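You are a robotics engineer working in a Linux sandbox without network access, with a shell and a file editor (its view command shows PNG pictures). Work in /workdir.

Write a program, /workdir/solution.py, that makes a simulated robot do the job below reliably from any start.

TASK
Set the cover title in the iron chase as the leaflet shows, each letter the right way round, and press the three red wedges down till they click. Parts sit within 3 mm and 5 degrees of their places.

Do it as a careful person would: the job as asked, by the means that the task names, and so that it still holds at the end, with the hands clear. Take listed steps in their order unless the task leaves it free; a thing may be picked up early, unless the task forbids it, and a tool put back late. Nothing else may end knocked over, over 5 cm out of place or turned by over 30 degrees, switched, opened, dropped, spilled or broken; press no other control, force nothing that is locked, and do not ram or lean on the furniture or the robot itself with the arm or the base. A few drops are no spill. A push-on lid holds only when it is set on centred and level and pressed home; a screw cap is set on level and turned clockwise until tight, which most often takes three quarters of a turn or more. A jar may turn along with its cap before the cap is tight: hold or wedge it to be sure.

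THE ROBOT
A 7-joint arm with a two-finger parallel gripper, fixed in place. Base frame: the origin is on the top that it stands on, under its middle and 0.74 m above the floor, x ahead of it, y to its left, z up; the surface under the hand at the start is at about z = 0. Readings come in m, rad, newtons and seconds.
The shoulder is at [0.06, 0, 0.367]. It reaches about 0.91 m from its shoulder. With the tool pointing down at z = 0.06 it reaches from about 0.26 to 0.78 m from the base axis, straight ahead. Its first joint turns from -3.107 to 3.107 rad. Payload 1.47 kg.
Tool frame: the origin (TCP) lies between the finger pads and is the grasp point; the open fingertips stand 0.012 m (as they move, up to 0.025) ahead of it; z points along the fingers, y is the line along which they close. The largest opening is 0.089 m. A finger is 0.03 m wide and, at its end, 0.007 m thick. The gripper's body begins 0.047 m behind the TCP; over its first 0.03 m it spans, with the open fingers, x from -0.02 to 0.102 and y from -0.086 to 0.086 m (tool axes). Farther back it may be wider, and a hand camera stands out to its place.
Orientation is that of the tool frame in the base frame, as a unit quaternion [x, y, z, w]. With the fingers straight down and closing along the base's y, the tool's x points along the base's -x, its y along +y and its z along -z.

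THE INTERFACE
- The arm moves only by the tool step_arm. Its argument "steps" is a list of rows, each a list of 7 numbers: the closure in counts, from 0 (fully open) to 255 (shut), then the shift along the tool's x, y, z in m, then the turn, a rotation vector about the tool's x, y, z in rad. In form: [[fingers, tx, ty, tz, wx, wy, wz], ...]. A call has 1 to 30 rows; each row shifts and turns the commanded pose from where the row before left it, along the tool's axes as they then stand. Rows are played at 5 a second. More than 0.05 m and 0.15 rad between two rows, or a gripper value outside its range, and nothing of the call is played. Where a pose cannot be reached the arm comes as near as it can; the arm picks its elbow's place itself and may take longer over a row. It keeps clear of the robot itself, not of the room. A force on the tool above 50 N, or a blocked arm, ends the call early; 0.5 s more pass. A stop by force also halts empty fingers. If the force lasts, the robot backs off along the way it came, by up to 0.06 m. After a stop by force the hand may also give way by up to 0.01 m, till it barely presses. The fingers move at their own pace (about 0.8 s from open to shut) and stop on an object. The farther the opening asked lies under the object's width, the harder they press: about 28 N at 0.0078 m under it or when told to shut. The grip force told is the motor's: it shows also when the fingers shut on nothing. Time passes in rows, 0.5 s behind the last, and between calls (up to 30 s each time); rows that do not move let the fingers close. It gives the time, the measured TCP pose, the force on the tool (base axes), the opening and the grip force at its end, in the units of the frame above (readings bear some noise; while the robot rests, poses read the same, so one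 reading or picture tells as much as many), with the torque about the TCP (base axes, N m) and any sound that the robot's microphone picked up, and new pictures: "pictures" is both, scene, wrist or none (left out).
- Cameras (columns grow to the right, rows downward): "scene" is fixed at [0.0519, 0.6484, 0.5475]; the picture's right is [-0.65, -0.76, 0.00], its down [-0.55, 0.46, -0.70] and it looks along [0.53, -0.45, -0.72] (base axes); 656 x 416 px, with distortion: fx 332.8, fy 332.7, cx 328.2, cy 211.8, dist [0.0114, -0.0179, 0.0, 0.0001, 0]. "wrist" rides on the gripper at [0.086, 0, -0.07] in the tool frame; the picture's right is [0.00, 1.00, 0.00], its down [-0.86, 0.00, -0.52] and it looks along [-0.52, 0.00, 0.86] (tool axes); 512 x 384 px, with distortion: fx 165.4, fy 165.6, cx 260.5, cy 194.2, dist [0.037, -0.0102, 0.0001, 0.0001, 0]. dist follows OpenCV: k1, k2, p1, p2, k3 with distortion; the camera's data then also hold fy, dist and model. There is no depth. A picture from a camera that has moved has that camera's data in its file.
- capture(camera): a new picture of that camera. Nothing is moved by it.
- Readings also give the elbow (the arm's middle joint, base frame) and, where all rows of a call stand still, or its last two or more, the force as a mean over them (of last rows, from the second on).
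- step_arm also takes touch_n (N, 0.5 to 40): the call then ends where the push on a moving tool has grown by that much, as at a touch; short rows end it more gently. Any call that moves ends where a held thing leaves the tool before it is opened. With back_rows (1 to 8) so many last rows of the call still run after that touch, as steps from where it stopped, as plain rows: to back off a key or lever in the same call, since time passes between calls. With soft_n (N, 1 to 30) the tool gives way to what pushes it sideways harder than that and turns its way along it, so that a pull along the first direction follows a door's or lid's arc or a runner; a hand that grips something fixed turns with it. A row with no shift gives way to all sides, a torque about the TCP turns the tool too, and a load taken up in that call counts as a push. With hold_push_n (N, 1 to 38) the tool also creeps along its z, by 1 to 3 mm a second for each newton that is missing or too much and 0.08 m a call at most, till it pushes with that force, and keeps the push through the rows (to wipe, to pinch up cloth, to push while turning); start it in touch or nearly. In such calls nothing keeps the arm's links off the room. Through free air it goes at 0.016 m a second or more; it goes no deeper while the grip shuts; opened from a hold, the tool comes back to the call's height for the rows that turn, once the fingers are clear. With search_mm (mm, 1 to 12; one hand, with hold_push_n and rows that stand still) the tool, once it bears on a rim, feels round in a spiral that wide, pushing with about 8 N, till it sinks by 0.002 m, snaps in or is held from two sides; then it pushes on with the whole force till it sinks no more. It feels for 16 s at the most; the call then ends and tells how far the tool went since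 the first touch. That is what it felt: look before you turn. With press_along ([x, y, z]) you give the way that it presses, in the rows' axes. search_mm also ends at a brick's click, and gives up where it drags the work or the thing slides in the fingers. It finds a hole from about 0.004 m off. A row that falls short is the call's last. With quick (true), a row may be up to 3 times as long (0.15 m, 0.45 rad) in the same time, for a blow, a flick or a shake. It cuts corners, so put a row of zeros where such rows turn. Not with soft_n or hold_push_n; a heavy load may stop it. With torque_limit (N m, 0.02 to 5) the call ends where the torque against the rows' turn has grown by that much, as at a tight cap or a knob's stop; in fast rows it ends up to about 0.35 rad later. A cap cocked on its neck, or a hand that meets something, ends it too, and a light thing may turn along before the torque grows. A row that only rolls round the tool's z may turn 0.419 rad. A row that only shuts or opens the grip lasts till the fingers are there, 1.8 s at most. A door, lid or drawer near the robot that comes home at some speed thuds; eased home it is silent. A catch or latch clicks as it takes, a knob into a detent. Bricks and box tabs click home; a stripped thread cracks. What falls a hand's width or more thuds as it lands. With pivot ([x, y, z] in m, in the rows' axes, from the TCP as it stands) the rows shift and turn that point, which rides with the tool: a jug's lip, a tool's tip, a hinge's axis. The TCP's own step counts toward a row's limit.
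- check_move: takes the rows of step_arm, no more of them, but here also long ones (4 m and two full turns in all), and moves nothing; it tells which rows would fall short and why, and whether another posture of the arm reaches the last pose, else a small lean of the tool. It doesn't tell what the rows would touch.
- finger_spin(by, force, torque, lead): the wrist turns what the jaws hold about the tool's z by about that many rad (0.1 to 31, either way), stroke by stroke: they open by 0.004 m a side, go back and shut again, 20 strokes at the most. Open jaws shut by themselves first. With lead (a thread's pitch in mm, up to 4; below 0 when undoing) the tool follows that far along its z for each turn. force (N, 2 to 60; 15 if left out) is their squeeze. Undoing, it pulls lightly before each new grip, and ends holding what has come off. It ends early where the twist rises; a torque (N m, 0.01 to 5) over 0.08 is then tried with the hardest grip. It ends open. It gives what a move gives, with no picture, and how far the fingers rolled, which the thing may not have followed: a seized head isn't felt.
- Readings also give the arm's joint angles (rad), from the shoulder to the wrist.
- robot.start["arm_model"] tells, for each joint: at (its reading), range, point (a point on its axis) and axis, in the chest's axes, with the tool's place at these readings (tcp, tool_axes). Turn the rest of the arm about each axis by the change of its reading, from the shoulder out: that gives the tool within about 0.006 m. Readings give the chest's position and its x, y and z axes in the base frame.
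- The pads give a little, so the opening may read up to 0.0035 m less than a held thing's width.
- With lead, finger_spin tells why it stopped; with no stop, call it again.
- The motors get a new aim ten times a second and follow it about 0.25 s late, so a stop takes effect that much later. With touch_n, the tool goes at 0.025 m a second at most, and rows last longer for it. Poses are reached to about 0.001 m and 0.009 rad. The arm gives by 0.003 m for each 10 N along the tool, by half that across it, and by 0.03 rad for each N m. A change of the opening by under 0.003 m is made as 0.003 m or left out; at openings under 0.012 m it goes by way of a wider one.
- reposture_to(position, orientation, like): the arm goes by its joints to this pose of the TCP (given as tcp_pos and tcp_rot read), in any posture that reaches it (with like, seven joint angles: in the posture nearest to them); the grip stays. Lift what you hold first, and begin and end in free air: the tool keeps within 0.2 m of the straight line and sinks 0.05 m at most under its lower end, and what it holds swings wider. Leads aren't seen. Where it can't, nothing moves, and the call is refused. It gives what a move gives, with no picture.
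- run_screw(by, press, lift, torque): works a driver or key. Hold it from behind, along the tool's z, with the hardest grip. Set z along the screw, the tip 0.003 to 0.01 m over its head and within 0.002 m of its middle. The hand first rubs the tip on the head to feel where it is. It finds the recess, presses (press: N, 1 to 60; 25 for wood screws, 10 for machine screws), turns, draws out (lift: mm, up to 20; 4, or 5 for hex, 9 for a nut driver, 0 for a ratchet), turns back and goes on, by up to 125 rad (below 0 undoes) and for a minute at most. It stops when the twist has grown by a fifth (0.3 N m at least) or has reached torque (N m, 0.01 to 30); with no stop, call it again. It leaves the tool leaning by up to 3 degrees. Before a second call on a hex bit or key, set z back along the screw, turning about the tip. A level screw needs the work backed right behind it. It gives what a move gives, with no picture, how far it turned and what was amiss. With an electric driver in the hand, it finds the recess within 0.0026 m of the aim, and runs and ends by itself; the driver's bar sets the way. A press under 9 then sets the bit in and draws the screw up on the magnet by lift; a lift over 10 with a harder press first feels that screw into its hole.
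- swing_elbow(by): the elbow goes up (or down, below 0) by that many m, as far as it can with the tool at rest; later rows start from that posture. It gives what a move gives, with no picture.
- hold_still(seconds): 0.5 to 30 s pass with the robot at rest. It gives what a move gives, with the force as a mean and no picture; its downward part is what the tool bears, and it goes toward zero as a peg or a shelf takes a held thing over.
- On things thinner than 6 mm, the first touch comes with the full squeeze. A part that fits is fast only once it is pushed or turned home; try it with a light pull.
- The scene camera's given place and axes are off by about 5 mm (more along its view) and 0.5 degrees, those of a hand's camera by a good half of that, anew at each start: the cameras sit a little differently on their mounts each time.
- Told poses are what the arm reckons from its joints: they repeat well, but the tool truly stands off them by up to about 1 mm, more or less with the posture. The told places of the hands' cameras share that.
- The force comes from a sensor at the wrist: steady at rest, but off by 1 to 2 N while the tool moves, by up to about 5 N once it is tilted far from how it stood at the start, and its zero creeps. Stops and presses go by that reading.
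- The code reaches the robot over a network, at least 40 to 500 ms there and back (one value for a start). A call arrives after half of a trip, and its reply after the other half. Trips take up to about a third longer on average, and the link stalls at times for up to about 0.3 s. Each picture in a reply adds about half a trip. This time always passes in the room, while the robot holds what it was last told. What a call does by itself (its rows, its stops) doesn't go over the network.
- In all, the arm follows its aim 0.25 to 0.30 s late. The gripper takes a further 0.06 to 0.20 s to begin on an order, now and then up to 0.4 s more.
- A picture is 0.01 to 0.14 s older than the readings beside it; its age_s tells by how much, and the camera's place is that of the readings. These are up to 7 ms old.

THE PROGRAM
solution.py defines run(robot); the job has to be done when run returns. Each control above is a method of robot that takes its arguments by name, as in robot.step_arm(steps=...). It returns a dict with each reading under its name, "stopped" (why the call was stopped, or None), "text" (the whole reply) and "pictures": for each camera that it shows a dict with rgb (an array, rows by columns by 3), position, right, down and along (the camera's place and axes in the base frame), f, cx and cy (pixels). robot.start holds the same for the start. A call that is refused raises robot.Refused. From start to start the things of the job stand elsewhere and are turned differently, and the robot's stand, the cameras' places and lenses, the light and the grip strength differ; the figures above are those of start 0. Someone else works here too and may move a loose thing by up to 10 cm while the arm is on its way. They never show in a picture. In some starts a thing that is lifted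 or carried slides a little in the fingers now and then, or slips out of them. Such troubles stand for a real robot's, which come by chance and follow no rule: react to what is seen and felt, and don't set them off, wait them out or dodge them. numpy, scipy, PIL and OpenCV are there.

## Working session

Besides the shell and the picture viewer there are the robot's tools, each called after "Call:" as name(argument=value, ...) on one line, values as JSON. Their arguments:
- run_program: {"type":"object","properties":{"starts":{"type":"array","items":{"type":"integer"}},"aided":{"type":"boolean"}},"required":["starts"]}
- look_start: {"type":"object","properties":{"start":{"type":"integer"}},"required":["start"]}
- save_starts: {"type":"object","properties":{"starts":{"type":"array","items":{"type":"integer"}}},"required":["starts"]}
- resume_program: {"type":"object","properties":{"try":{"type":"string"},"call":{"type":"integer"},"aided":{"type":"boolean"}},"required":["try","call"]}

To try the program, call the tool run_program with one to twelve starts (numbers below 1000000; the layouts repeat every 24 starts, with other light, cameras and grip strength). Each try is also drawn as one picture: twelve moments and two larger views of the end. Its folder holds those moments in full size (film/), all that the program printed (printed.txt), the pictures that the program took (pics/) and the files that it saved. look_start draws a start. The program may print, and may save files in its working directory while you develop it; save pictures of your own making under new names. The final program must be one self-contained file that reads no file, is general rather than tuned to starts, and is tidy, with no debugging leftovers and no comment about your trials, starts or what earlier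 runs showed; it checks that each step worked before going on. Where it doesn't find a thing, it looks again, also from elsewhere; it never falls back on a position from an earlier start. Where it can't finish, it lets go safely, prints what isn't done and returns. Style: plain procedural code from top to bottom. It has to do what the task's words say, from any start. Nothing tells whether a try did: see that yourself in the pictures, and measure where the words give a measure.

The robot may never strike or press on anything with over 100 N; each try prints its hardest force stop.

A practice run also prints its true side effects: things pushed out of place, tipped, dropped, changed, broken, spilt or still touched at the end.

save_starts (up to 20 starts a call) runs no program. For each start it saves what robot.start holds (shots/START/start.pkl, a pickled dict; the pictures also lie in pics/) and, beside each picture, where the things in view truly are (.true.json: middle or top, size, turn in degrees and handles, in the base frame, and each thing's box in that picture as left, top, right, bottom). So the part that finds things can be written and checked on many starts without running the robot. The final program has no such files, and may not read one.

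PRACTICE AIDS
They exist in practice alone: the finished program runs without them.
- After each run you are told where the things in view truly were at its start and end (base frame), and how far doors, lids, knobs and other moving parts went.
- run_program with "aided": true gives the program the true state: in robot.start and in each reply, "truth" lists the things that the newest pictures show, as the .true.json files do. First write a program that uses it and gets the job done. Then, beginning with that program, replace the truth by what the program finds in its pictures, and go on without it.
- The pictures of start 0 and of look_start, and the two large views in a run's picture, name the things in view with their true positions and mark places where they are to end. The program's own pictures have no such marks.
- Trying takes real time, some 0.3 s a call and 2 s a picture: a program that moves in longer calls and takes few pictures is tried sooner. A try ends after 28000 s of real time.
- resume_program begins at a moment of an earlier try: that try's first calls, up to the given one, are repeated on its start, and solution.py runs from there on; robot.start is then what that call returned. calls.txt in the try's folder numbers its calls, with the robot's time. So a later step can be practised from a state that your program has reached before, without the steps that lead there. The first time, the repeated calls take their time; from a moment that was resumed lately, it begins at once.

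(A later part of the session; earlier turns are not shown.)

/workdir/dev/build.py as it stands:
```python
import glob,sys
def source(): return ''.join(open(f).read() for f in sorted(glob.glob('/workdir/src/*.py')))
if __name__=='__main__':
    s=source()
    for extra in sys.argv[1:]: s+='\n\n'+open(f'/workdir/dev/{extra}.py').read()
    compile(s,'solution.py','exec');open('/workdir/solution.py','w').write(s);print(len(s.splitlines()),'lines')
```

```bash
cd /workdir; cat src/50_hand.py src/60_run.py
```

```text
# ---------------------------------------------------------------- handling the parts

def name_of(kind):
    return "a flower block" if kind == "*" else f"the letter {kind}" if kind in LETTERS else f"the {kind}"


def refresh(job, views, thing):
    """Measure a part anew in the pictures; it has to show in the last of them."""
    found = seek_again(job, views, thing, 0.03 if thing.kind in BARS else 0.008)
    if found and thing.kind in LETTERS and found.frame[2, 2] > 0.85:
        readings = [(legibility(views, kind, found.frame @ flat(0, 0, 0, yaw))[0], kind, yaw)
                    for kind in LETTERS for yaw in (0, np.pi)]
        read, kind, yaw = max(readings)
        if read > found.read + 0.02:
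            found = appraise(job, views, kind, found.frame @ flat(0, 0, 0, yaw), others_than(job, thing))
    if not found or not appraise(job, views[-1:], found.kind, found.frame, others_than(job, thing)).real:
        job.doubt = thing.frame[:3, 3]
        forget(job, thing)
        raise Trouble(f"{name_of(thing.kind)} is not where it was")
    kind, thing.kind, thing.frame, thing.read = thing.kind, found.kind, found.frame, found.read
    if kind != found.kind:
        raise Trouble(f"{name_of(kind)} was misread")


def inspect(job, thing):
    """Look at a part and its neighbours from above; at a tilted one also from the side."""
    top = np.r_[thing.frame[:2, 3], carry(thing.frame, hull_of(thing.kind))[:, 2].max()]
    height = top[2] + (0.15 if thing.kind in BARS else 0.12)
    aslant = [] if lies_flat(job, thing.kind, thing.frame) else [(top, height, -0.01)]
    views = look(job, aslant + [(top, height, 0.085)])
    if not views:
        raise Trouble(f"{name_of(thing.kind)} can't be looked at")
    if distance(thing.frame, job.chase) < 0.14:
        follow_chase(job, views)
    refresh(job, views, thing)
    review(job, views, top, (0.3, 0.3), left_out=thing)
    return views


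def check_hold(job):
    """Raise if the part is no longer between the fingers."""
    width = np.abs(job.hold[:3, 1]) @ size_of(job.held.kind)
    if not width - 0.0045 < job.reply["opening"] < width + 0.0022:
        raise Trouble(f"{name_of(job.held.kind)} is not in the grip as it should be")


def pick(job, thing, views, choose):
    """Take the part with the grip that choose() gives, after a last look from over it."""
    grip = choose()
    job.misses += 1
    for _ in range(3):
        if grip is None:
            break
        travel(job, grip.hover, grip.opening, picture=True)
        views = views[:2] + [view_of(job, job.reply)]
        refresh(job, views, thing)
        again = way_in(job, thing, grip.hold)
        if again and distance(again.hover, grip.hover) < 0.008:
            vars(grip).update(vars(again))
            take(job, thing, grip)
            job.misses = 0
            return grip
        grip = choose()
    raise Trouble(f"there is no way to grip {name_of(thing.kind)}")


def take(job, thing, grip):
    job.doubt = thing.frame[:3, 3]
    legs = [leg(piece.goal, grip.opening, 0.005, rest=0) for piece in grip.back[1::-1]] + [leg(grip.tool, step=0.003)]
    if move(job, legs, touch=5):
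        move(job, grip.back)
        raise Trouble(f"the fingers met something beside {name_of(thing.kind)}")
    set_fingers(job, 0.0)
    job.held, job.hold = thing, squared(inverse(thing.frame) @ job.tool)
    try:
        check_hold(job)
    except Trouble:
        job.held = None
        set_fingers(job, max(grip.opening, job.reply["opening"] + 0.008))
        move(job, grip.back)
        raise
    move(job, grip.back)
    check_hold(job)


def held_prior(tool, expected):
    """A part may slide and swivel between the pads, but hardly across them."""
    axes = block_diag(tool[:3, :3], tool[:3, :3])
    firmness = axes @ np.diag([1e6, 1e7, 1e6, 4e3, 2e3, 4e3]) @ axes.T
    return lambda frame: (np.r_[expected[:3, 3] - frame[:3, 3], turn_vector(expected[:3, :3] @ frame[:3, :3].T)], firmness)


def measure_hold(job, view):
    """See how the part sits in the fingers; if it is not where it was gripped, it has slid."""
    if job.held.kind in WEDGES:  # one view tells too little of so plain a shape, and its taper forgives much
        return
    tool, form = job.tool, form_of(job.held.kind, 0.002)

    def fitted(guess):
        frame = fit([view], form, guess, held_prior(tool, guess), spreads=(1.5, 1.0, 0.7, 0.5))
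        return support([view], form, frame)[0], frame

    match, frame = fitted(job.held.frame)
    if match < 0.7:
        pad = pose(tip_length(job.reply["opening"]) * UP - 0.006 * UP)
        guesses = [tool @ pad @ pose((x, 0, z), turn((0, swivel, 0))) @ inverse(pad) @ inverse(job.hold)
                   for x, z, swivel in product(np.arange(-0.009, 0.0091, 0.003), np.arange(-0.003, 0.0091, 0.003),
                                               np.arange(-0.3, 0.31, 0.1))]
        others = [fitted(guess) for _, guess in search([view], form, np.array(guesses), 0, MM)[:4]]
        frame = max((match + 0.06, frame), *others, key=lambda result: result[0])[1]
    job.held.frame, job.hold = frame, inverse(frame) @ tool


def lower(job, goal):
    """Bring the held part down till it bears, and tell how far above the goal that is."""
    over = shifted(goal, min(0.026, job.aim[2, 3] - goal[2, 3]) * UP)
    move(job, [leg(over, step=0.005), leg(shifted(goal, 0.003 * UP), step=0.003, rest=0),
               leg(shifted(goal, -0.003 * UP), step=0.0008, rest=0)], touch=3.5)
    check_hold(job)
    return job.tool[2, 3] - goal[2, 3]


def let_go(job, opening):
    thing, job.held = job.held, None
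    thing.examined = False
    level = turn(tilt_of(thing.kind, thing.frame)) @ thing.frame[:3, :3]
    thing.frame = pose((*thing.frame[:2, 3], ground(job, thing.frame[:3, 3]) + height_of(thing.kind, level)), level)
    set_fingers(job, opening)


def put_down(job, place):
    """Put the held part on the mat, at the place that was planned for it."""
    frame = place.tool @ inverse(place.hold)
    travel(job, place.hover, picture=True)
    check_hold(job)
    measure_hold(job, view_of(job, job.reply))
    put = Record(kind=job.held.kind, frame=frame)
    place = way_in(supposing(job, job.held, put), put, job.hold) or place
    job.doubt = frame[:3, 3]
    if lower(job, place.tool) > 0.008:
        raise Trouble(f"{name_of(put.kind)} met something on the way down")
    job.held.read = 0.0
    let_go(job, place.opening)
    move(job, place.back)


def stage(job, thing, views, slot):
    """Move a part to a free spot, turning it nearer to upright on the way."""
    put_down(job, pick(job, thing, views, lambda: staging_grip(job, thing, slot)).put)


def set_in(job, thing, views, slot):
    """Carry a part to its slot and set it down there."""
    same = pose(axes=pick(job, thing, views, lambda: setting_grip(job, thing, slot)).same)
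    thing.frame, job.hold = thing.frame @ same, inverse(same) @ job.hold
    for _ in range(3):
        travel(job, hover_over(job.chase @ slot.entry @ job.hold), picture=True)
        check_hold(job)
        view = view_of(job, job.reply)
        measure_hold(job, view)
        follow_chase(job, [view])
        goal = job.chase @ slot.entry @ job.hold
        if distance(goal, job.aim) > 0.008:
            continue
        job.doubt, slot.begun = goal[:3, 3], True
        if lower(job, goal) < (0.008 if slot.kind in WEDGES else 0.0035):
            if slot.snug:
                ahead = job.chase[:3, :3] @ LEFTWARDS
                move(job, [leg(shifted(job.aim, 0.0025 * ahead), step=0.001, rest=0),
                           leg(shifted(job.aim, 0.006 * ahead), step=0.0006)], touch=2.2)
                move(job, [leg(shifted(job.aim, -0.001 * ahead), step=0.0005)])
            let_go(job, max(size_of(thing.kind)[slot.across] + 0.003, 0.0125))
            rise(job)
            return
        rise(job)
    raise Trouble(f"{name_of(thing.kind)} does not go into its place")


def push(job, thing, slot, way):
    """Slide a part home with the edges of the fingers."""
    opening, start, end = push_poses(job, thing, slot, way)
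    travel(job, hover_over(start), opening)
    job.doubt = start[:3, 3]
    if move(job, [leg(shifted(start, 0.018 * UP), step=0.005), leg(start, step=0.003)], touch=4):
        raise Trouble(f"the fingers met something behind {name_of(thing.kind)}")
    ahead = job.chase[:3, :3] @ way
    near = shifted(end, -min(0.0045, distance(start, end)) * ahead)
    move(job, [leg(near, step=0.002, rest=0), leg(end, step=0.0006)], touch=2.5)
    face = job.tool[:3, 3] @ ahead + FINGER_WIDTH / 2
    thing.frame = shifted(thing.frame, max(0, face - (carry(thing.frame, hull_of(thing.kind)) @ ahead).min()) * ahead)
    clear = shifted(job.aim, -min(0.004, distance(start, job.aim)) * ahead)
    move(job, [leg(clear, step=0.001, rest=2), leg(hover_over(clear), step=0.008)])


def drag(job, thing):
    """Slide a part that can't be gripped into the open, with the shut fingers on top of it."""
    job.misses = 0
    start, end = drag_poses(job, thing)
    travel(job, shifted(start, 0.04 * UP), 0.0)
    job.doubt = thing.frame[:3, 3]
    if move(job, [leg(shifted(start, 0.01 * UP), step=0.005), leg(shifted(start, -0.004 * UP), step=0.001)], touch=3):
        way = end[:3, 3] - start[:3, 3]
        move(job, [leg(job.aim, rest=4), leg(shifted(job.aim, way), step=0.003)], touch=15, bear=4)
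        thing.frame = shifted(thing.frame, (job.tool[:3, 3] - start[:3, 3]) * (1, 1, 0))
    move(job, [leg(shifted(job.aim, 0.004 * UP), step=0.001), leg(shifted(job.aim, 0.04 * UP), step=0.008)])
    thing.examined = False
    look_round(job, thing.frame[:3, 3])


def look_at_slot(job, slot):
    """See that the part stands in its slot, and where its neighbours are."""
    job.doubt = (job.chase @ slot.place)[:3, 3]
    views = look(job, [(job.doubt, 0.15, 0.075)])
    if not views or not any(good for one, good in read_form(job, views) if one is slot):
        raise Trouble(f"{name_of(slot.kind)} does not show in its place")


def set_down_here(job):
    """Lower whatever the hand holds till it bears, and let go of it."""
    job.doubt = job.held.frame[:3, 3]
    forget(job, job.held)
    tips = carry(job.aim, hand_points(round(job.reply["opening"], 3))[0])
    move(job, [leg(shifted(job.aim, -tips[:, 2].min() * UP), step=0.002)], touch=3)
    job.held = None
    set_fingers(job, job.reply["opening"] + 0.01)
    rise(job)


def press(job, thing, slot):
    """Press a wedge down with the shut fingers till it clicks."""
    top = carry(thing.frame, size_of(thing.kind) / 2 * UP)
    headings = yaw_of((job.chase @ slot.place)[:3, 0]) + np.array([0, np.pi, np.pi / 2, -np.pi / 2])
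    tools = [pose(top + tip_length(0) * UP, tool_axes(heading)) for heading in headings]
    tool = next((tool for tool in tools if posture(job.model, tool) is not None and clearance(job, tool, 0) > 2 * MM), None)
    if tool is None:
        raise Trouble(f"{name_of(thing.kind)} can't be reached")
    travel(job, hover_over(tool), 0.0)
    job.doubt, clicks = top, job.clicks
    move(job, [leg(shifted(tool, 0.008 * UP), step=0.005), leg(shifted(tool, -0.002 * UP), step=0.001)], touch=3)
    slot.presses += 1
    for _ in range(20):
        if job.clicks == clicks and job.reply["contact_force"][2] < 41:
            move(job, [leg(shifted(job.aim, -0.0012 * UP), step=0.0006)])
    slot.clicked = job.clicks > clicks
    move(job, [leg(hover_over(tool), step=0.005)])


# ---------------------------------------------------------------- the job

def begin(robot):
    start, arm = robot.start, robot.start["arm_model"]
    axis = np.array(arm["axis"])
    model = Record(chest=np.array(start["chest position"]), axis=axis / np.linalg.norm(axis, axis=1)[:, None],
                   point=np.array(arm["point"]), at=np.array(arm["at"]), limits=np.array(arm["range"]).T,
                   tool=pose(arm["tcp"], Rotation.from_matrix(np.array(arm["tool_axes"]).T).as_matrix()))
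    return Record(robot=robot, model=model, reply=start, tool=tool_pose(start), aim=tool_pose(start), opening=WIDE,
                  mount=np.eye(4), mat=None, leaflet=None, tint=None, chase=None, things=[], slots=lay_out(),
                  held=None, hold=None, doubt=None, clicks=0, misses=0)


def is_set(job, slot):
    thing = part_in(job, slot)
    return thing is not None and push_due(job, thing, slot) is None


def loose_part(job, slot):
    """The handiest loose part of the slot's kind; if none turns up, a block that lies so that it can't be read."""
    parts = [thing for thing in job.things if thing.kind == slot.kind and not is_placed(job, thing)]
    if not parts and slot.kind in LETTERS and slot.tries > 3:
        parts = [thing for thing in job.things if is_unread(job, thing)]
    return min(parts, default=None, key=lambda thing: (is_unread(job, thing), turns_to_go(thing), distance(thing.frame, job.chase)))


def advance(job, slot):
    """Take the next step towards filling the slot."""
    identify_all(job)
    thing = part_in(job, slot)
    if thing is not None and stray_part(job) is None:
        push(job, thing, slot, push_due(job, thing, slot))
        look_at_slot(job, slot)
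        return
    thing = stray_part(job) or loose_part(job, slot)
    if thing is None:
        survey_again(job)
        return
    views = inspect(job, thing)
    if job.misses >= 2:
        drag(job, thing)
    elif thing.kind != slot.kind or part_in(job, slot) is not None:
        stage(job, thing, views, None)
    elif setting_grip(job, thing, slot) is None:
        stage(job, thing, views, slot)
    else:
        clicks = job.clicks
        set_in(job, thing, views, slot)
        slot.clicked = job.clicks > clicks
        for way in slot.pushes:
            if way_to_go(job, thing, slot, way) > 0.003:
                push(job, thing, slot, way)
        look_at_slot(job, slot)


def free_hand(job, anywhere):
    """After trouble: put down what is still held, and note where a lost part may lie."""
    take_reply(job, job.robot.hold_still(seconds=0.5), job.aim)
    if job.held is not None and job.reply["opening"] < 0.003:
        job.doubt = job.held.frame[:3, 3]
        forget(job, job.held)
        job.held = None
    rise(job)
    if job.held is not None:
        level = turn(tilt_of(job.held.kind, job.held.frame)) @ job.held.frame[:3, :3]
        place = None if anywhere else putting_place(job, job.held, job.hold, level)
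        if place is not None:
            travel(job, place.hover)
        set_down_here(job)


def recover(job):
    """Free the hand and look at the place where something went wrong."""
    for attempt in range(5):
        try:
            free_hand(job, anywhere=attempt > 2)
            if job.doubt is not None:
                look_round(job, job.doubt)
            break
        except Trouble:
            continue
    job.doubt = None
    if job.held is not None:
        raise Trouble("the hand can't be freed")


def set_form(job):
    """Fill the slots in their order, look the form over, and only then put the wedges in and press them."""
    checked = False
    while True:
        slot = next((slot for slot in job.slots if not is_set(job, slot)), None)
        wedge = next((slot for slot in job.slots if slot.kind in WEDGES and not slot.clicked and slot.presses < 3), None)
        due = slot or wedge
        if due is None:
            return
        due.tries += 1
        if due.tries > 24:
            raise Trouble(f"{name_of(due.kind)} could not be got into its place")
        job.doubt = None
        try:
            if due.kind in WEDGES and not checked:
                read_form(job, look_at_form(job))
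                checked = True
            elif slot:
                advance(job, slot)
            else:
                press(job, part_in(job, wedge), wedge)
        except Trouble:
            recover(job)


def faults(job):
    """What is not as the leaflet shows it, by a last look at the chase."""
    shown = [slot for slot, good in read_form(job, look_at_form(job)) if good]
    for slot in job.slots:
        thing = part_in(job, slot)
        if thing is None or not any(slot is one for one in shown):
            yield f"{name_of(slot.kind)} is not seen in its place"
            continue
        miss, angle = miss_of(job, thing, slot)
        if np.linalg.norm(miss) > 0.003 or angle > np.radians(5):
            yield f"{name_of(slot.kind)} is off by {np.linalg.norm(miss) / MM:.1f} mm and {np.degrees(angle):.0f} degrees"
        if slot.kind in WEDGES and not slot.clicked:
            yield f"{name_of(slot.kind)} has not clicked"


def withdraw(job):
    """End with the hand empty and well above the bench."""
    if job.held is not None:
        set_down_here(job)
    rise(job)
    travel(job, viewpoint(job, job.mat[:3, 3], 0.32, 0.05), WIDE)


def run(robot):
    job = begin(robot)
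    try:
        survey(job)
        set_form(job)
    except Trouble as trouble:
        print(f"Stopped: {trouble}.")
    try:
        withdraw(job)
        undone = list(faults(job)) if job.chase is not None else ["no part is set"]
        print(f"Not done: {'; '.join(undone)}." if undone else "The title is set and the wedges have clicked.")
        withdraw(job)
    except Trouble as trouble:
        print(f"The result could not be checked: {trouble}.")
```

```bash
cd /workdir; export OMP_NUM_THREADS=1 OPENBLAS_NUM_THREADS=1; python dev/build.py dbg exp6; cat dev/dbg.py; cat src/40_look.py
```

```text
2165 lines
import pickle, time, traceback, copy
_LOG = open('log.txt', 'w', buffering=1); _J = [None]; _CALLS = []; _SNAP = {}; _T0 = time.time(); _DEPTH = [0]
np.set_printoptions(precision=1, suppress=True, linewidth=200, floatmode='fixed')
def _log(*a):
    j = _J[0]
    _LOG.write('%4d %6.1f %s%s\n' % (len(_CALLS), j.reply['time_s'] if j else 0, ' ' * _DEPTH[0], ' '.join(str(x) for x in a)))
class _Robot:
    def __init__(s, r): s.r = r; s.start = r.start; s.Refused = r.Refused
    def __getattr__(s, n):
        f = getattr(s.r, n)
        def g(**k):
            try: out = f(**k)
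            except s.Refused as e:
                _log('  ! REFUSED', n, str(e)[:260].replace('\n', ' '), 'from', np.round(_J[0].reply['joint angles'], 2).tolist(), 'like', np.round(k.get('like', []), 2).tolist(), np.round(k.get('position', []), 3).tolist()); raise
            slim = {**out, 'pictures': {c: {a: b for a, b in p.items() if a != 'rgb'} for c, p in out.get('pictures', {}).items()}}
            _CALLS.append((n, k, slim))
            if out.get('stopped') or out.get('heard') or 'out of reach' in out['text']:
                extra = [l for l in out['text'].split('\n') if 'out of reach' in l]
                _log('  !', n, (out.get('stopped') or '')[:90], out.get('heard') or '', np.array(out['contact_force']), *extra)
            if n not in ("step_arm", "reposture_to", "capture"): _log('  .', n, np.round(out['joint angles'], 2).tolist())
            return out
        return g
def _desc(x):
    if isinstance(x, Record) and hasattr(x, 'kind'):
        return '<%s>' % x.kind if not hasattr(x, 'frame') else '[%s %s%s m%.2f r%.2f]' % (x.kind, x.frame[:3, 3] * 1e3, ' up%s' % x.frame[2, :3] if x.frame[2, 2] < 0.99 else '', getattr(x, 'match', 0), getattr(x, 'read', 0))
    return ''
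def _wrap(name, after=None, before=None, quiet=False):
    f = globals()[name]
    def g(*a, **k):
        if not quiet: _log(name, *[d for d in map(_desc, a) if d])
        b = before(*a, **k) if before else None
        _DEPTH[0] += 1
        try: out = f(*a, **k)
        except Trouble as e:
            if not getattr(e, 'seen', 0): e.seen = 1; _log('TROUBLE in', name, ':', e); _TR.append(str(e))
            raise
        finally: _DEPTH[0] -= 1
        if after: after(out, b, *a, **k)
        return out
    globals()[name] = g
_TR = []
def _snap(job, *a):
    _SNAP[len(_CALLS)] = pickle.dumps(Record(**{k: v for k, v in vars(job).items() if k not in ('robot', 'reply')}).__dict__)
def _rel(a, b):
    d = inverse(a) @ b; return '%s %s' % (d[:3, 3] * 1e3, np.degrees(turn_vector(d[:3, :3])))
def _state(job):
    return ' '.join('%s%s' % (s.kind[:2], np.r_[miss_of(job, t, s)[0][:2] * 1e3, np.degrees(miss_of(job, t, s)[1])]) for s in job.slots for t in [part_in(job, s)] if t)
def _slotlog(out, b, job, slot):
    t = part_in(job, slot)
    _log('  -> miss', *((miss_of(job, t, slot)[0] * 1e3, '%.1f deg' % np.degrees(miss_of(job, t, slot)[1])) if t else ('NONE',)), 'things', len(job.things))
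for _n in ('survey_again', 'look_round', 'identify', 'stage', 'set_in', 'put_down', 'press', 'recover', 'free_hand', 'inspect', 'drag'): _wrap(_n)
for _n in ('pick', 'travel', 'check_hold', 'push_poses'): _wrap(_n, quiet=True)
_wrap('forget')
_wrap('set_down_here')
_wrap('read_form', quiet=True, after=lambda o, b, j, v: _log('form', ' '.join('%s%s' % (s.kind[:2], (np.r_[miss_of(j, part_in(j, s), s)[0][:2] * 1e3, np.degrees(miss_of(j, part_in(j, s), s)[1])] if part_in(j, s) else 'OUT') if g else 'UNSEEN') for s, g in o if not g or not part_in(j, s) or np.linalg.norm(miss_of(j, part_in(j, s), s)[0]) > 0.0015 or len(v) > 2), '(%d)' % len(o)))
_wrap('advance', before=_snap)
_wrap('press', before=_snap, quiet=True)
_wrap('survey', after=lambda o, b, job: _log('mount', _rel(np.eye(4), job.mount), 'missing', unaccounted(job, STOCK), len(job.things)))
_wrap('scan', quiet=True, before=lambda job, *a, **k: (len(job.things), unaccounted(job, STOCK)), after=lambda o, b, job, *a, **k: _log('scan for', b[1] if b[0] else '', 'found', *[_desc(t) for t in job.things[b[0]:] if b[0]]))
_wrap('refresh', quiet=True, before=lambda j, v, t: t.frame, after=lambda o, b, j, v, t: _log('refresh', _rel(b, t.frame)))
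_wrap('measure_hold', quiet=True, before=lambda j, v: j.held.frame, after=lambda o, b, j, v: _log('in hand', (j.held.frame[:3, 3] - b[:3, 3]) @ j.tool[:3, :3] * 1e3, np.degrees(turn_vector(j.held.frame[:3, :3] @ b[:3, :3].T) @ j.tool[:3, :3])))
_wrap('follow_chase', quiet=True, before=lambda j, v: j.chase, after=lambda o, b, j, v: _log('chase', _rel(b, j.chase), 'match %.2f' % chase_match(j, v, j.chase)[1]))
_wrap('take', quiet=True, after=lambda o, b, j, t, g: _log('took: opening %.1f width %.1f q %s' % (j.reply['opening'] * 1e3, g.width * 1e3, np.array(j.reply['joint angles']))))
_wrap('lower', quiet=True, after=lambda o, b, j, g: _log('lowered: off', (j.tool[:3, 3] - g[:3, 3]) @ j.chase[:3, :3] * 1e3, np.degrees(turn_vector(j.tool[:3, :3] @ g[:3, :3].T)), 'q', np.array(j.reply['joint angles'])))
_wrap('push', after=lambda o, b, j, t, s, w: _log('  pushed to', miss_of(j, t, s)[0] * 1e3, 'force', np.array(_CALLS[-2][2]['contact_force']) @ j.chase[:3, :3]))
_wrap('look_at_slot', quiet=True, after=_slotlog)
_begin, _run, _survey = begin, run, survey
def begin(robot):
    job = _J[0] = _begin(robot)
    return job
RESUME = None
def survey(job):
    if RESUME is None: return _survey(job)
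    state = pickle.loads(pickle.load(open('/workdir/runs/%s/dbg.pkl' % RESUME[0], 'rb'))['snap'][RESUME[1]])
    state.pop('model'); vars(job).update(state)
    for s in job.slots: s.tries = 0
    for s in job.slots: s.pushes = tuple(LEFTWARDS if p[0] else UPWARDS for p in s.pushes)
def run(robot):
    try: _run(_Robot(robot))
    except Exception: _log(traceback.format_exc()); print(traceback.format_exc()[-700:])
    finally:
        job = _J[0]
        if job.chase is not None: _log('END', _state(job), [s.clicked for s in job.slots[-3:]])
        print('cpu %.0f mem %d' % (time.process_time(), __import__('resource').getrusage(0).ru_maxrss / 1e3), 'real %.0f s, sim %.0f s, troubles %d' % (time.time() - _T0, job.reply['time_s'], len(_TR)))
        pickle.dump({'calls': _CALLS, 'snap': _SNAP}, open('dbg.pkl', 'wb'))


# ---------------------------------------------------------------- keeping track of the bench

def photograph(job, target, height, ahead, heading=None, firm=0.02):
    travel(job, viewpoint(job, target, height, ahead, heading, firm), WIDE, picture=True)
    return job.reply


def photographs(job, stations):
    """Pictures from those of the stations that the hand can get to."""
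    replies = []
    for station in stations:
        try:
            replies.append(photograph(job, *station))
        except Trouble:
            rise(job)
    return replies


def look(job, stations):
    return [view_of(job, reply) for reply in photographs(job, stations)]


def others_than(job, thing):
    return [other for other in job.things if other is not thing]


def forget(job, thing):
    job.things = others_than(job, thing)


def in_chase(job, thing):
    return thing is not job.held and within(job.chase, CHASE, thing.frame[:3, 3])


def move_chase(job, frame):
    """Note where the chase is; what lies in it goes along."""
    for thing in job.things:
        if in_chase(job, thing):
            thing.frame = frame @ inverse(job.chase) @ thing.frame
    job.chase = frame


def chase_match(job, views, frame):
    """Fit the chase from that pose; give the pose and how well the pictures bear it out."""
    boxes = [(frame @ inverse(job.chase) @ thing.frame if in_chase(job, thing) else thing.frame, size_of(thing.kind))
             for thing in job.things if thing is job.held or distance(thing.frame, frame) < 0.2] + fixtures(job)
    form = form_of("chase", 0.003)
    frame = fit(views, form, frame, level_prior(CHASE_LEVEL), boxes + chase_walls(Record(chase=frame))[:4])
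    return frame, support(views, form, frame, boxes + chase_walls(Record(chase=frame))[:4])[0]


def follow_chase(job, views):
    """Bring the chase's place up to date, even if it has been shifted."""
    frame, match = chase_match(job, views, job.chase)
    for reach, step, swerves in ((0.02, 0.002, np.arange(-0.15, 0.16, 0.03)), (0.12, 0.003, np.arange(-0.8, 0.81, 0.04))):
        if match < CHASE_MATCH:
            frames = np.array([job.chase @ flat(0, 0, 0, swerve) for swerve in swerves])
            guess = search(views[:2], form_of("chase", 0.012), frames, reach, step)[0][1]
            frame, match = max((frame, match), chase_match(job, views, guess), key=lambda result: result[1])
    if match < CHASE_MATCH:
        raise Trouble("the chase is not to be seen")
    move_chase(job, frame)


def shows(job, view, thing):
    """Whether the picture has the part from near by and from well above."""
    eye, middle = eye_of(view)[:3, 3], thing.frame[:3, 3]
    points = carry(thing.frame, lattice(-size_of(thing.kind) / 2, size_of(thing.kind) / 2, 0.015))
    share = (sample(view.free, pixels(view, points)) * ~hidden(points, eye, fixtures(job))).mean()
    return np.linalg.norm(eye - middle) < min(0.26, (eye - middle)[2] / 0.6) and share > (0.7 if thing.kind in BARS else 0.95)


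def seek_again(job, views, thing, reach):
    """The part as the pictures show it near its last pose, or None."""
    spot, level = thing.frame[:3, 3], turn(tilt_of(thing.kind, thing.frame)) @ thing.frame[:3, :3]
    others = others_than(job, thing)
    found = [appraise(job, views, thing.kind, thing.frame, others)]
    if not (found[0].real and found[0].match > 0.55 and (found[0].read > 0.75 or thing.examined)):
        found[0].merit *= 1.15
        found += candidates(job, views, [(thing.kind, level)], spot, np.arange(-0.2, 0.21, 0.05), reach, others)
    return max((one for one in found if one.real), key=lambda one: one.merit, default=None)


def review(job, views, middle, size, thorough=False, left_out=None):
    """Check the loose parts against new pictures, and look in that patch for those that are missing."""
    for thing in [thing for thing in others_than(job, left_out) if not is_placed(job, thing)]:
        near = views_on(job, [view for view in views if shows(job, view, thing)], thing.frame[:3, 3], 4)
        if near:
            again = appraise(job, near, thing.kind, thing.frame, others_than(job, thing))
            again = again if again.real and again.match > 0.55 else seek_again(job, near, thing, 0.008)
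            if again is None or thing.read > LEGIBLE and again.read < 0.3:
                forget(job, thing)
            elif lies_flat(job, thing.kind, thing.frame):
                thing.frame = again.frame
    if unaccounted(job, STOCK):
        scan(job, views, middle, size, thorough)


def read_form(job, views):
    """Measure the chase and the parts that have been set in it; tell for each slot in view whether its part showed."""
    follow_chase(job, views)
    shown = []
    for slot in job.slots:
        thing = part_in(job, slot)
        if thing is None and not (slot.begun and unaccounted(job, [slot.kind])):
            continue
        expected = thing or Record(kind=slot.kind, frame=job.chase @ slot.place, examined=False)
        near = views_on(job, [view for view in views if shows(job, view, expected)], expected.frame[:3, 3], 3)
        if near:
            found = seek_again(job, near, expected, 0.004 if slot.kind not in LETTERS else 0.014)
            good = found is not None and (found.read > 0.5 or slot.kind not in LETTERS)
            if good and thing is not None:
                thing.frame = found.frame
            elif good:
                job.things.append(found)
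            shown.append((slot, good))
    return shown


def is_unread(job, thing):
    return thing.kind in LETTERS and thing.read < 0.5 and not is_placed(job, thing)


def unread_letters(job):
    """The letters of which a block has not been read yet."""
    read = [thing.kind for thing in job.things if not is_unread(job, thing)]
    return [kind for kind in LETTERS if read.count(kind) < STOCK.count(kind)]


def identify(job, thing):
    """See from all sides how a wedge lies, or a block that could not be read; look at such a block's face, too."""
    spot, yaws = thing.frame[:3, 3], np.arange(0, 2 * np.pi, np.pi / 12)
    views = look(job, [(spot, 0.14, -0.02, bearing(spot) + swerve, 0.2) for swerve in (-2.3, -0.8, 0.8, 2.3)])
    forget(job, thing)
    kinds = unaccounted(job, WEDGES) if thing.kind in WEDGES else unread_letters(job)
    options = upright(kinds if thing.kind in WEDGES else LETTERS) + lying(kinds)
    poses = fallen_poses if in_chase(job, thing) or thing.frame[2, 3] > 0.025 else resting_poses
    found = recognise(job, views, options, spot, yaws, 0.012, poses)
    if found and found.kind in LETTERS and abs(found.frame[2, 2]) < 0.5:
        views = look(job, [(spot, 0.13, -0.06, yaw_of(found.frame[:3, 2]), 0.3)]) + views
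        found = recognise(job, views, options, spot, yaws, 0.012, poses) or found
    if found and (found.kind in WEDGES or found.read > 0.5 or found.frame[2, 2] < 0.5):
        found.examined = True
        job.things.append(found)


def identify_all(job):
    """Examine what is in doubt; then once more any block that was guessed to be a letter that lies elsewhere."""
    for thing in list(job.things):
        if thing.kind not in BARS and thing.read < LEGIBLE and not thing.examined and not is_placed(job, thing):
            identify(job, thing)
    for thing in list(job.things):
        if is_unread(job, thing) and thing.kind not in unread_letters(job):
            identify(job, thing)


def sweep(job):
    """Pictures of the whole mat, from close enough to read the letters."""
    spots = [carry(job.mat, (along, across * (-1) ** i, 0.025))
             for i, along in enumerate((-0.42, -0.25, -0.08, 0.08, 0.25, 0.42)) for across in (0.09, -0.09)]
    spots = min(spots, spots[::-1], key=lambda order: np.linalg.norm(order[0] - job.aim[:3, 3]))
    return photographs(job, [(spot, 0.22, 0.05, bearing(spot)) for spot in spots])


def calibrate(job, replies):
    """Find how the camera sits on the hand: seen from all sides, the chase has to show in one place."""
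    spot = job.chase[:3, 3]
    replies = replies + photographs(job, [(spot, 0.17, 0.05, bearing(spot) + swerve, 0.2) for swerve in (-2.1, 0, 2.1)])
    views = [view_of(job, reply) for reply in replies
             if np.linalg.norm(reply["pictures"]["wrist"]["position"][:2] - spot[:2]) < 0.22]
    job.chase = fit(views, form_of("chase", 0.004), job.chase, level_prior(CHASE_LEVEL), fixtures(job),
                    spreads=(4, 3, 2, 2, 1.2, 1.2, 0.7, 0.7, 0.5, 0.5), mount=job.mount)
    return replies, all(chase_match(job, [view], job.chase)[1] > CHASE_MATCH for view in views[-3:])


def survey(job):
    """Find the mat, the leaflet, the chase and the parts."""
    scene = view_of(job, job.robot.start, "scene")
    job.mat = find_mat([scene])
    find_leaflet(job, [scene])
    for _ in range(3):
        job.chase, job.mount = None, np.eye(4)
        replies = sweep(job)
        views = [view_of(job, reply) for reply in replies]
        refit_mat(job, views)
        job.tint = tint_of(job, views)
        job.chase = find_chase(job, views)
        views.clear()
        replies, sure = calibrate(job, replies)
        if sure:
            views = [view_of(job, reply) for reply in replies]
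            refit_mat(job, views)
            find_leaflet(job, views)
            scan(job, views, job.mat[:3, 3], MAT[:2] + 0.24)
            identify_all(job)
            return
    raise Trouble("the chase was not found")


def look_round(job, spot):
    """Look at the surroundings of a spot from three sides."""
    spot = np.r_[spot[:2], 0.02]
    views = look(job, [(spot, 0.19, 0.07)] + [(spot, 0.17, 0.02, bearing(spot) + swerve, 0.1) for swerve in (1.2, -1.2)])
    shown = read_form(job, views) if views and distance(pose(spot), job.chase) < 0.15 else []
    review(job, views, spot, (0.4, 0.4), thorough=True)
    scan_chase(job, views, spot, 0.075)
    identify_all(job)
    for slot, good in shown:
        if not good and distance(pose(spot), job.chase @ slot.place) < 0.04 and stray_part(job) is None:
            forget(job, part_in(job, slot))


def look_at_form(job):
    """Pictures of the chase's four quarters."""
    return look(job, [(carry(job.chase, (x, y, 0.01)), 0.17, 0.07) for x, y in product((-0.04, 0.04), (0.025, -0.025))])


def survey_again(job):
    views = [view_of(job, reply) for reply in sweep(job)]
    try:
        follow_chase(job, views_on(job, views, job.chase[:3, 3], 4))
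    except Trouble:
        move_chase(job, find_chase(job, views))
    views += look_at_form(job)
    read_form(job, views[-4:])
    review(job, views, job.mat[:3, 3], MAT[:2] + 0.4, thorough=True)
    scan_chase(job, views, job.chase[:3, 3], 0.125)
    identify_all(job)
```

Call:
resume_program(try="026_start188", call=295)

```text
start 188: the program ran to its end; ended at 830 s after 93 calls; force stops 0; side effects: none; picture: runs/030_start188/film.png
truly, at the start (base frame, m): iron chase middle [0.3, 0.29, 0.014], turned -90.0 degrees; letter n block middle [0.156, 0.626, 0.018], turned 69.0 degrees; letter e block middle [0.168, 0.327, 0.018], turned 18.0 degrees; letter d block middle [0.412, 0.456, 0.018], turned -175.0 degrees; letter r block middle [0.344, 0.511, 0.018], turned -12.0 degrees; letter a block middle [0.459, 0.291, 0.018], turned -69.0 degrees; letter g block middle [0.33, 0.629, 0.018], turned -173.0 degrees; flower block middle [0.431, 0.203, 0.018], turned -116.0 degrees; letter y block middle [0.415, 0.597, 0.018], turned 62.0 degrees; letter r block middle [0.278, 0.471, 0.018], turned 62.0 degrees; letter a block middle [0.145, 0.438, 0.015], turned 121.0 degrees; letter i block middle [0.43, 0.403, 0.018], turned 127.0 degrees; letter d block middle [0.139, 0.526, 0.012], turned -5.0 degrees; flower block middle [0.197, 0.443, 0.018], turned -111.0 degrees; long bar middle [0.386, -0.024, 0.015], turned 172.0 degrees; long bar middle [0.31, 0.07, 0.015], turned -92.0 degrees
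truly, at the end (base frame, m): iron chase middle [0.3, 0.29, 0.014], turned -90.0 degrees; letter n block middle [0.329, 0.362, 0.021], turned 90.0 degrees; letter e block middle [0.329, 0.342, 0.021], turned -90.0 degrees; letter d block middle [0.329, 0.321, 0.021], turned -90.0 degrees; letter r block middle [0.344, 0.511, 0.018], turned -12.0 degrees; letter a block middle [0.329, 0.277, 0.021], turned -90.0 degrees; letter g block middle [0.329, 0.254, 0.021], turned -90.0 degrees; letter y block middle [0.415, 0.597, 0.018], turned 62.0 degrees; letter r block middle [0.329, 0.3, 0.021], turned -90.0 degrees; letter a block middle [0.144, 0.438, 0.015], turned 121.0 degrees; letter i block middle [0.43, 0.403, 0.018], turned 127.0 degrees; letter d block middle [0.139, 0.526, 0.012], turned -5.0 degrees; flower block middle [0.197, 0.443, 0.018], turned -111.0 degrees; long bar middle [0.351, 0.306, 0.018], turned -90.0 degrees; thin strip middle [0.31, 0.307, 0.018], turned 90.0 degrees; side bar middle [0.4, 0.102, 0.015], turned 3.0 degrees
cpu 11 mem 164 real 333 s, sim 830 s, troubles 2
```

```bash
cd /workdir; cat runs/030_start188/log.txt | cut -c1-220
```

```text
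   0  626.5 advance <thin strip>
   0  626.5  inspect [thin strip [488.5 223.9   8.4] up[-0.0  1.0 -0.1] m0.83 r0.00]
   4  631.1   refresh [-0.1 -0.5 -0.3] [-9.4 -1.3  1.2]
   4  631.1  stage [thin strip [488.9 224.0   7.9] up[-0.0  1.0  0.1] m0.83 r0.00] <thin strip>
   4  631.1    TROUBLE in pick : there is no way to grip the thin strip
   4  631.1 recover
   4  631.1  free_hand
   5  631.1     . hold_still [0.68, 0.41, -0.02, 2.28, 0.01, 0.45, 1.36]
   5  633.2 advance <thin strip>
   5  633.2  inspect [thin strip [488.9 224.0   7.9] up[-0.0  1.0  0.1] m0.83 r0.00]
   9  637.8   refresh [-0.0 -0.4 -0.2] [ 0.1  0.0 -0.3]
   9  637.8  stage [thin strip [489.1 224.0   7.5] up[-0.0  1.0  0.1] m0.83 r0.00] <thin strip>
   9  637.8    TROUBLE in pick : there is no way to grip the thin strip
   9  637.8 recover
   9  637.8  free_hand
  10  637.8     . hold_still [0.66, 0.41, -0.01, 2.28, 0.0, 0.45, 1.37]
  10  639.9 advance <thin strip>
  10  639.9  inspect [thin strip [489.1 224.0   7.5] up[-0.0  1.0  0.1] m0.83 r0.00]
  14  644.3   refresh [-0.0 -0.0  0.2] [-0.1  0.0  0.3]
  14  644.3  drag [thin strip [488.9 224.0   7.5] up[-0.0  1.0  0.1] m0.83 r0.00]
  17  649.1     ! step_arm stopped in row 21: the force on the tool changed by as much as was asked; the commanded po  [0.2 0.4 0.1]
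  19  661.5   look_round
  26  676.3 advance <thin strip>
  26  676.3  inspect [thin strip [461.7 253.0   7.5] up[-0.0  1.0  0.1] m0.83 r0.00]
  30  680.7   refresh [ 1.7  2.7 -2.1] [ 1.1  0.2 -0.1]
  30  680.7  stage [thin strip [464.1 251.3   9.9] up[-0.0  1.0  0.1] m0.83 r0.00] <thin strip>
  33  685.9    refresh [-0.1  0.3 -0.1] [0.1 0.0 0.1]
  36  694.2    took: opening 17.9 width 18.0 q [ 0.5  0.5 -0.0  2.1  0.1  0.6  2.0]
  36  694.2   put_down
  39  699.7    in hand [-1.7 -0.1  0.2] [ 0.2  0.2 -0.0]
  40  699.7       ! step_arm stopped in row 21: the force on the tool changed by as much as was asked; the commanded po  [-0.1  0.5  0.3]
  40  704.6    lowered: off [-0.3  0.2  0.4] [-0.0 -0.0  0.2] q [ 0.7  0.6 -0.0  2.1  0.0  0.4 -0.5]
  42  708.3 advance <thin strip>
  42  708.3  inspect [thin strip [440.1 319.3  10.0] up[-0.0  1.0  0.0] m0.83 r0.00]
  44  711.2   refresh [-0.3  0.0  0.2] [ 0.0  0.0 -0.0]
  44  711.2  stage [thin strip [440.2 319.0  10.0] up[-0.0  1.0 -0.0] m0.83 r0.00] <thin strip>
  47  716.6    refresh [ 0.8 -0.0 -0.0] [-0.0  0.0 -0.0]
  50  724.3    took: opening 17.9 width 18.0 q [ 0.8  0.8 -0.0  1.6 -0.2  1.2 -0.3]
  50  724.3   put_down
  52  729.6    in hand [-1.0 -0.5 -0.1] [-0.4  0.0 -0.1]
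  54  738.4    lowered: off [ 0.7 -0.3 -1.5] [ 0.1 -0.0  0.2] q [ 0.7  1.3  0.1  1.0  0.5  1.7 -2.6]
  56  743.3 advance <thin strip>
  56  743.3  inspect [thin strip [274.7 453.3  70.3] up[ 1.0 -0.0 -0.0] m0.83 r0.00]
  58  746.9   refresh [ 0.0 -0.2 -0.5] [ 0.9 -0.0  0.0]
  58  746.9  stage [thin strip [274.5 452.7  70.3] up[ 1.0 -0.0 -0.0] m0.83 r0.00] <thin strip>
  61  755.5    refresh [ 0.1 -0.1  0.3] [-0.6 -0.0 -0.0]
  64  763.9    took: opening 8.0 width 8.0 q [1.1 0.1 0.0 2.4 1.2 0.3 1.5]
  64  763.9   put_down
  67  771.1    in hand [-1.5 -0.6 -1.0] [-0.2 -0.5 -0.8]
  68  771.1       ! step_arm stopped in row 22: the force on the tool changed by as much as was asked; the commanded po  [ 0.4  0.4 -0.3]
  68  776.2    lowered: off [-0.2  0.8  0.8] [-0.0  0.1 -0.2] q [ 0.6  1.0  0.1  1.6  1.3  1.0 -2.5]
  70  780.1 advance <thin strip>
  70  780.1  inspect [thin strip [351.3 572.7  15.0] up[ 0.0  0.0 -1.0] m0.83 r0.00]
  73  785.3   refresh [ 0.1  0.5 -0.0] [-0.0  0.0  0.2]
  73  785.3  set_in [thin strip [351.0 572.3  15.0] up[ 0.0  0.0 -1.0] m0.83 r0.00] <thin strip>
  76  789.4    refresh [-0.6 -0.0 -0.0] [-0.0  0.0  0.0]
  79  797.1    took: opening 8.0 width 8.0 q [ 1.1  0.9  0.0  1.4 -0.0  0.8 -1.0]
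  81  800.1   in hand [-0.3 -0.2  0.2] [-0.3  0.1 -0.2]
  81  800.1   chase [-0.5 -1.0 -0.0] [ 0.0 -0.0 -0.3] match 0.73
  82  800.1      ! step_arm stopped in row 19: the force on the tool changed by as much as was asked; the commanded po  [-0.4 -0.1  0.1]
  82  804.8   lowered: off [-0.6  0.0 -0.2] [ 0.2  0.2 -0.1] q [ 0.9  0.4  0.0  2.5 -0.0  0.2 -0.6]
  83  804.8     ! step_arm stopped in row 5: the force on the tool changed by as much as was asked; the commanded pos  [-0.1  0.0  0.0]
  86  811.0  push [thin strip [290.9 305.5  18.0] m0.83 r0.00] <thin strip>
  90  818.9     ! step_arm stopped in row 19: the force on the tool changed by as much as was asked; the commanded po  [-1.3  0.3 -0.2]
  91  827.0    pushed to [1.7 0.8 0.0] force [-0.3 -1.3 -0.2]
  93  829.7    chase [ 0.3 -0.2  0.0] [-0.0  0.0 -0.1] match 0.70
  93  829.7   form G[1.5 0.4 1.0] (7)
  93  829.7    -> miss [1.2 0.3 0.0] 0.1 deg things 23
  93  829.7 END lo[ 1.3 -0.3  0.3] N[-0.3  0.2  0.5] E[-0.3  0.3  0.7] D[0.2 0.3 0.2] R[0.3 0.4 0.2] A[0.5 0.4 0.6] G[1.5 0.4 1.0] th[1.2 0.3 0.1] [False, False, False]
```

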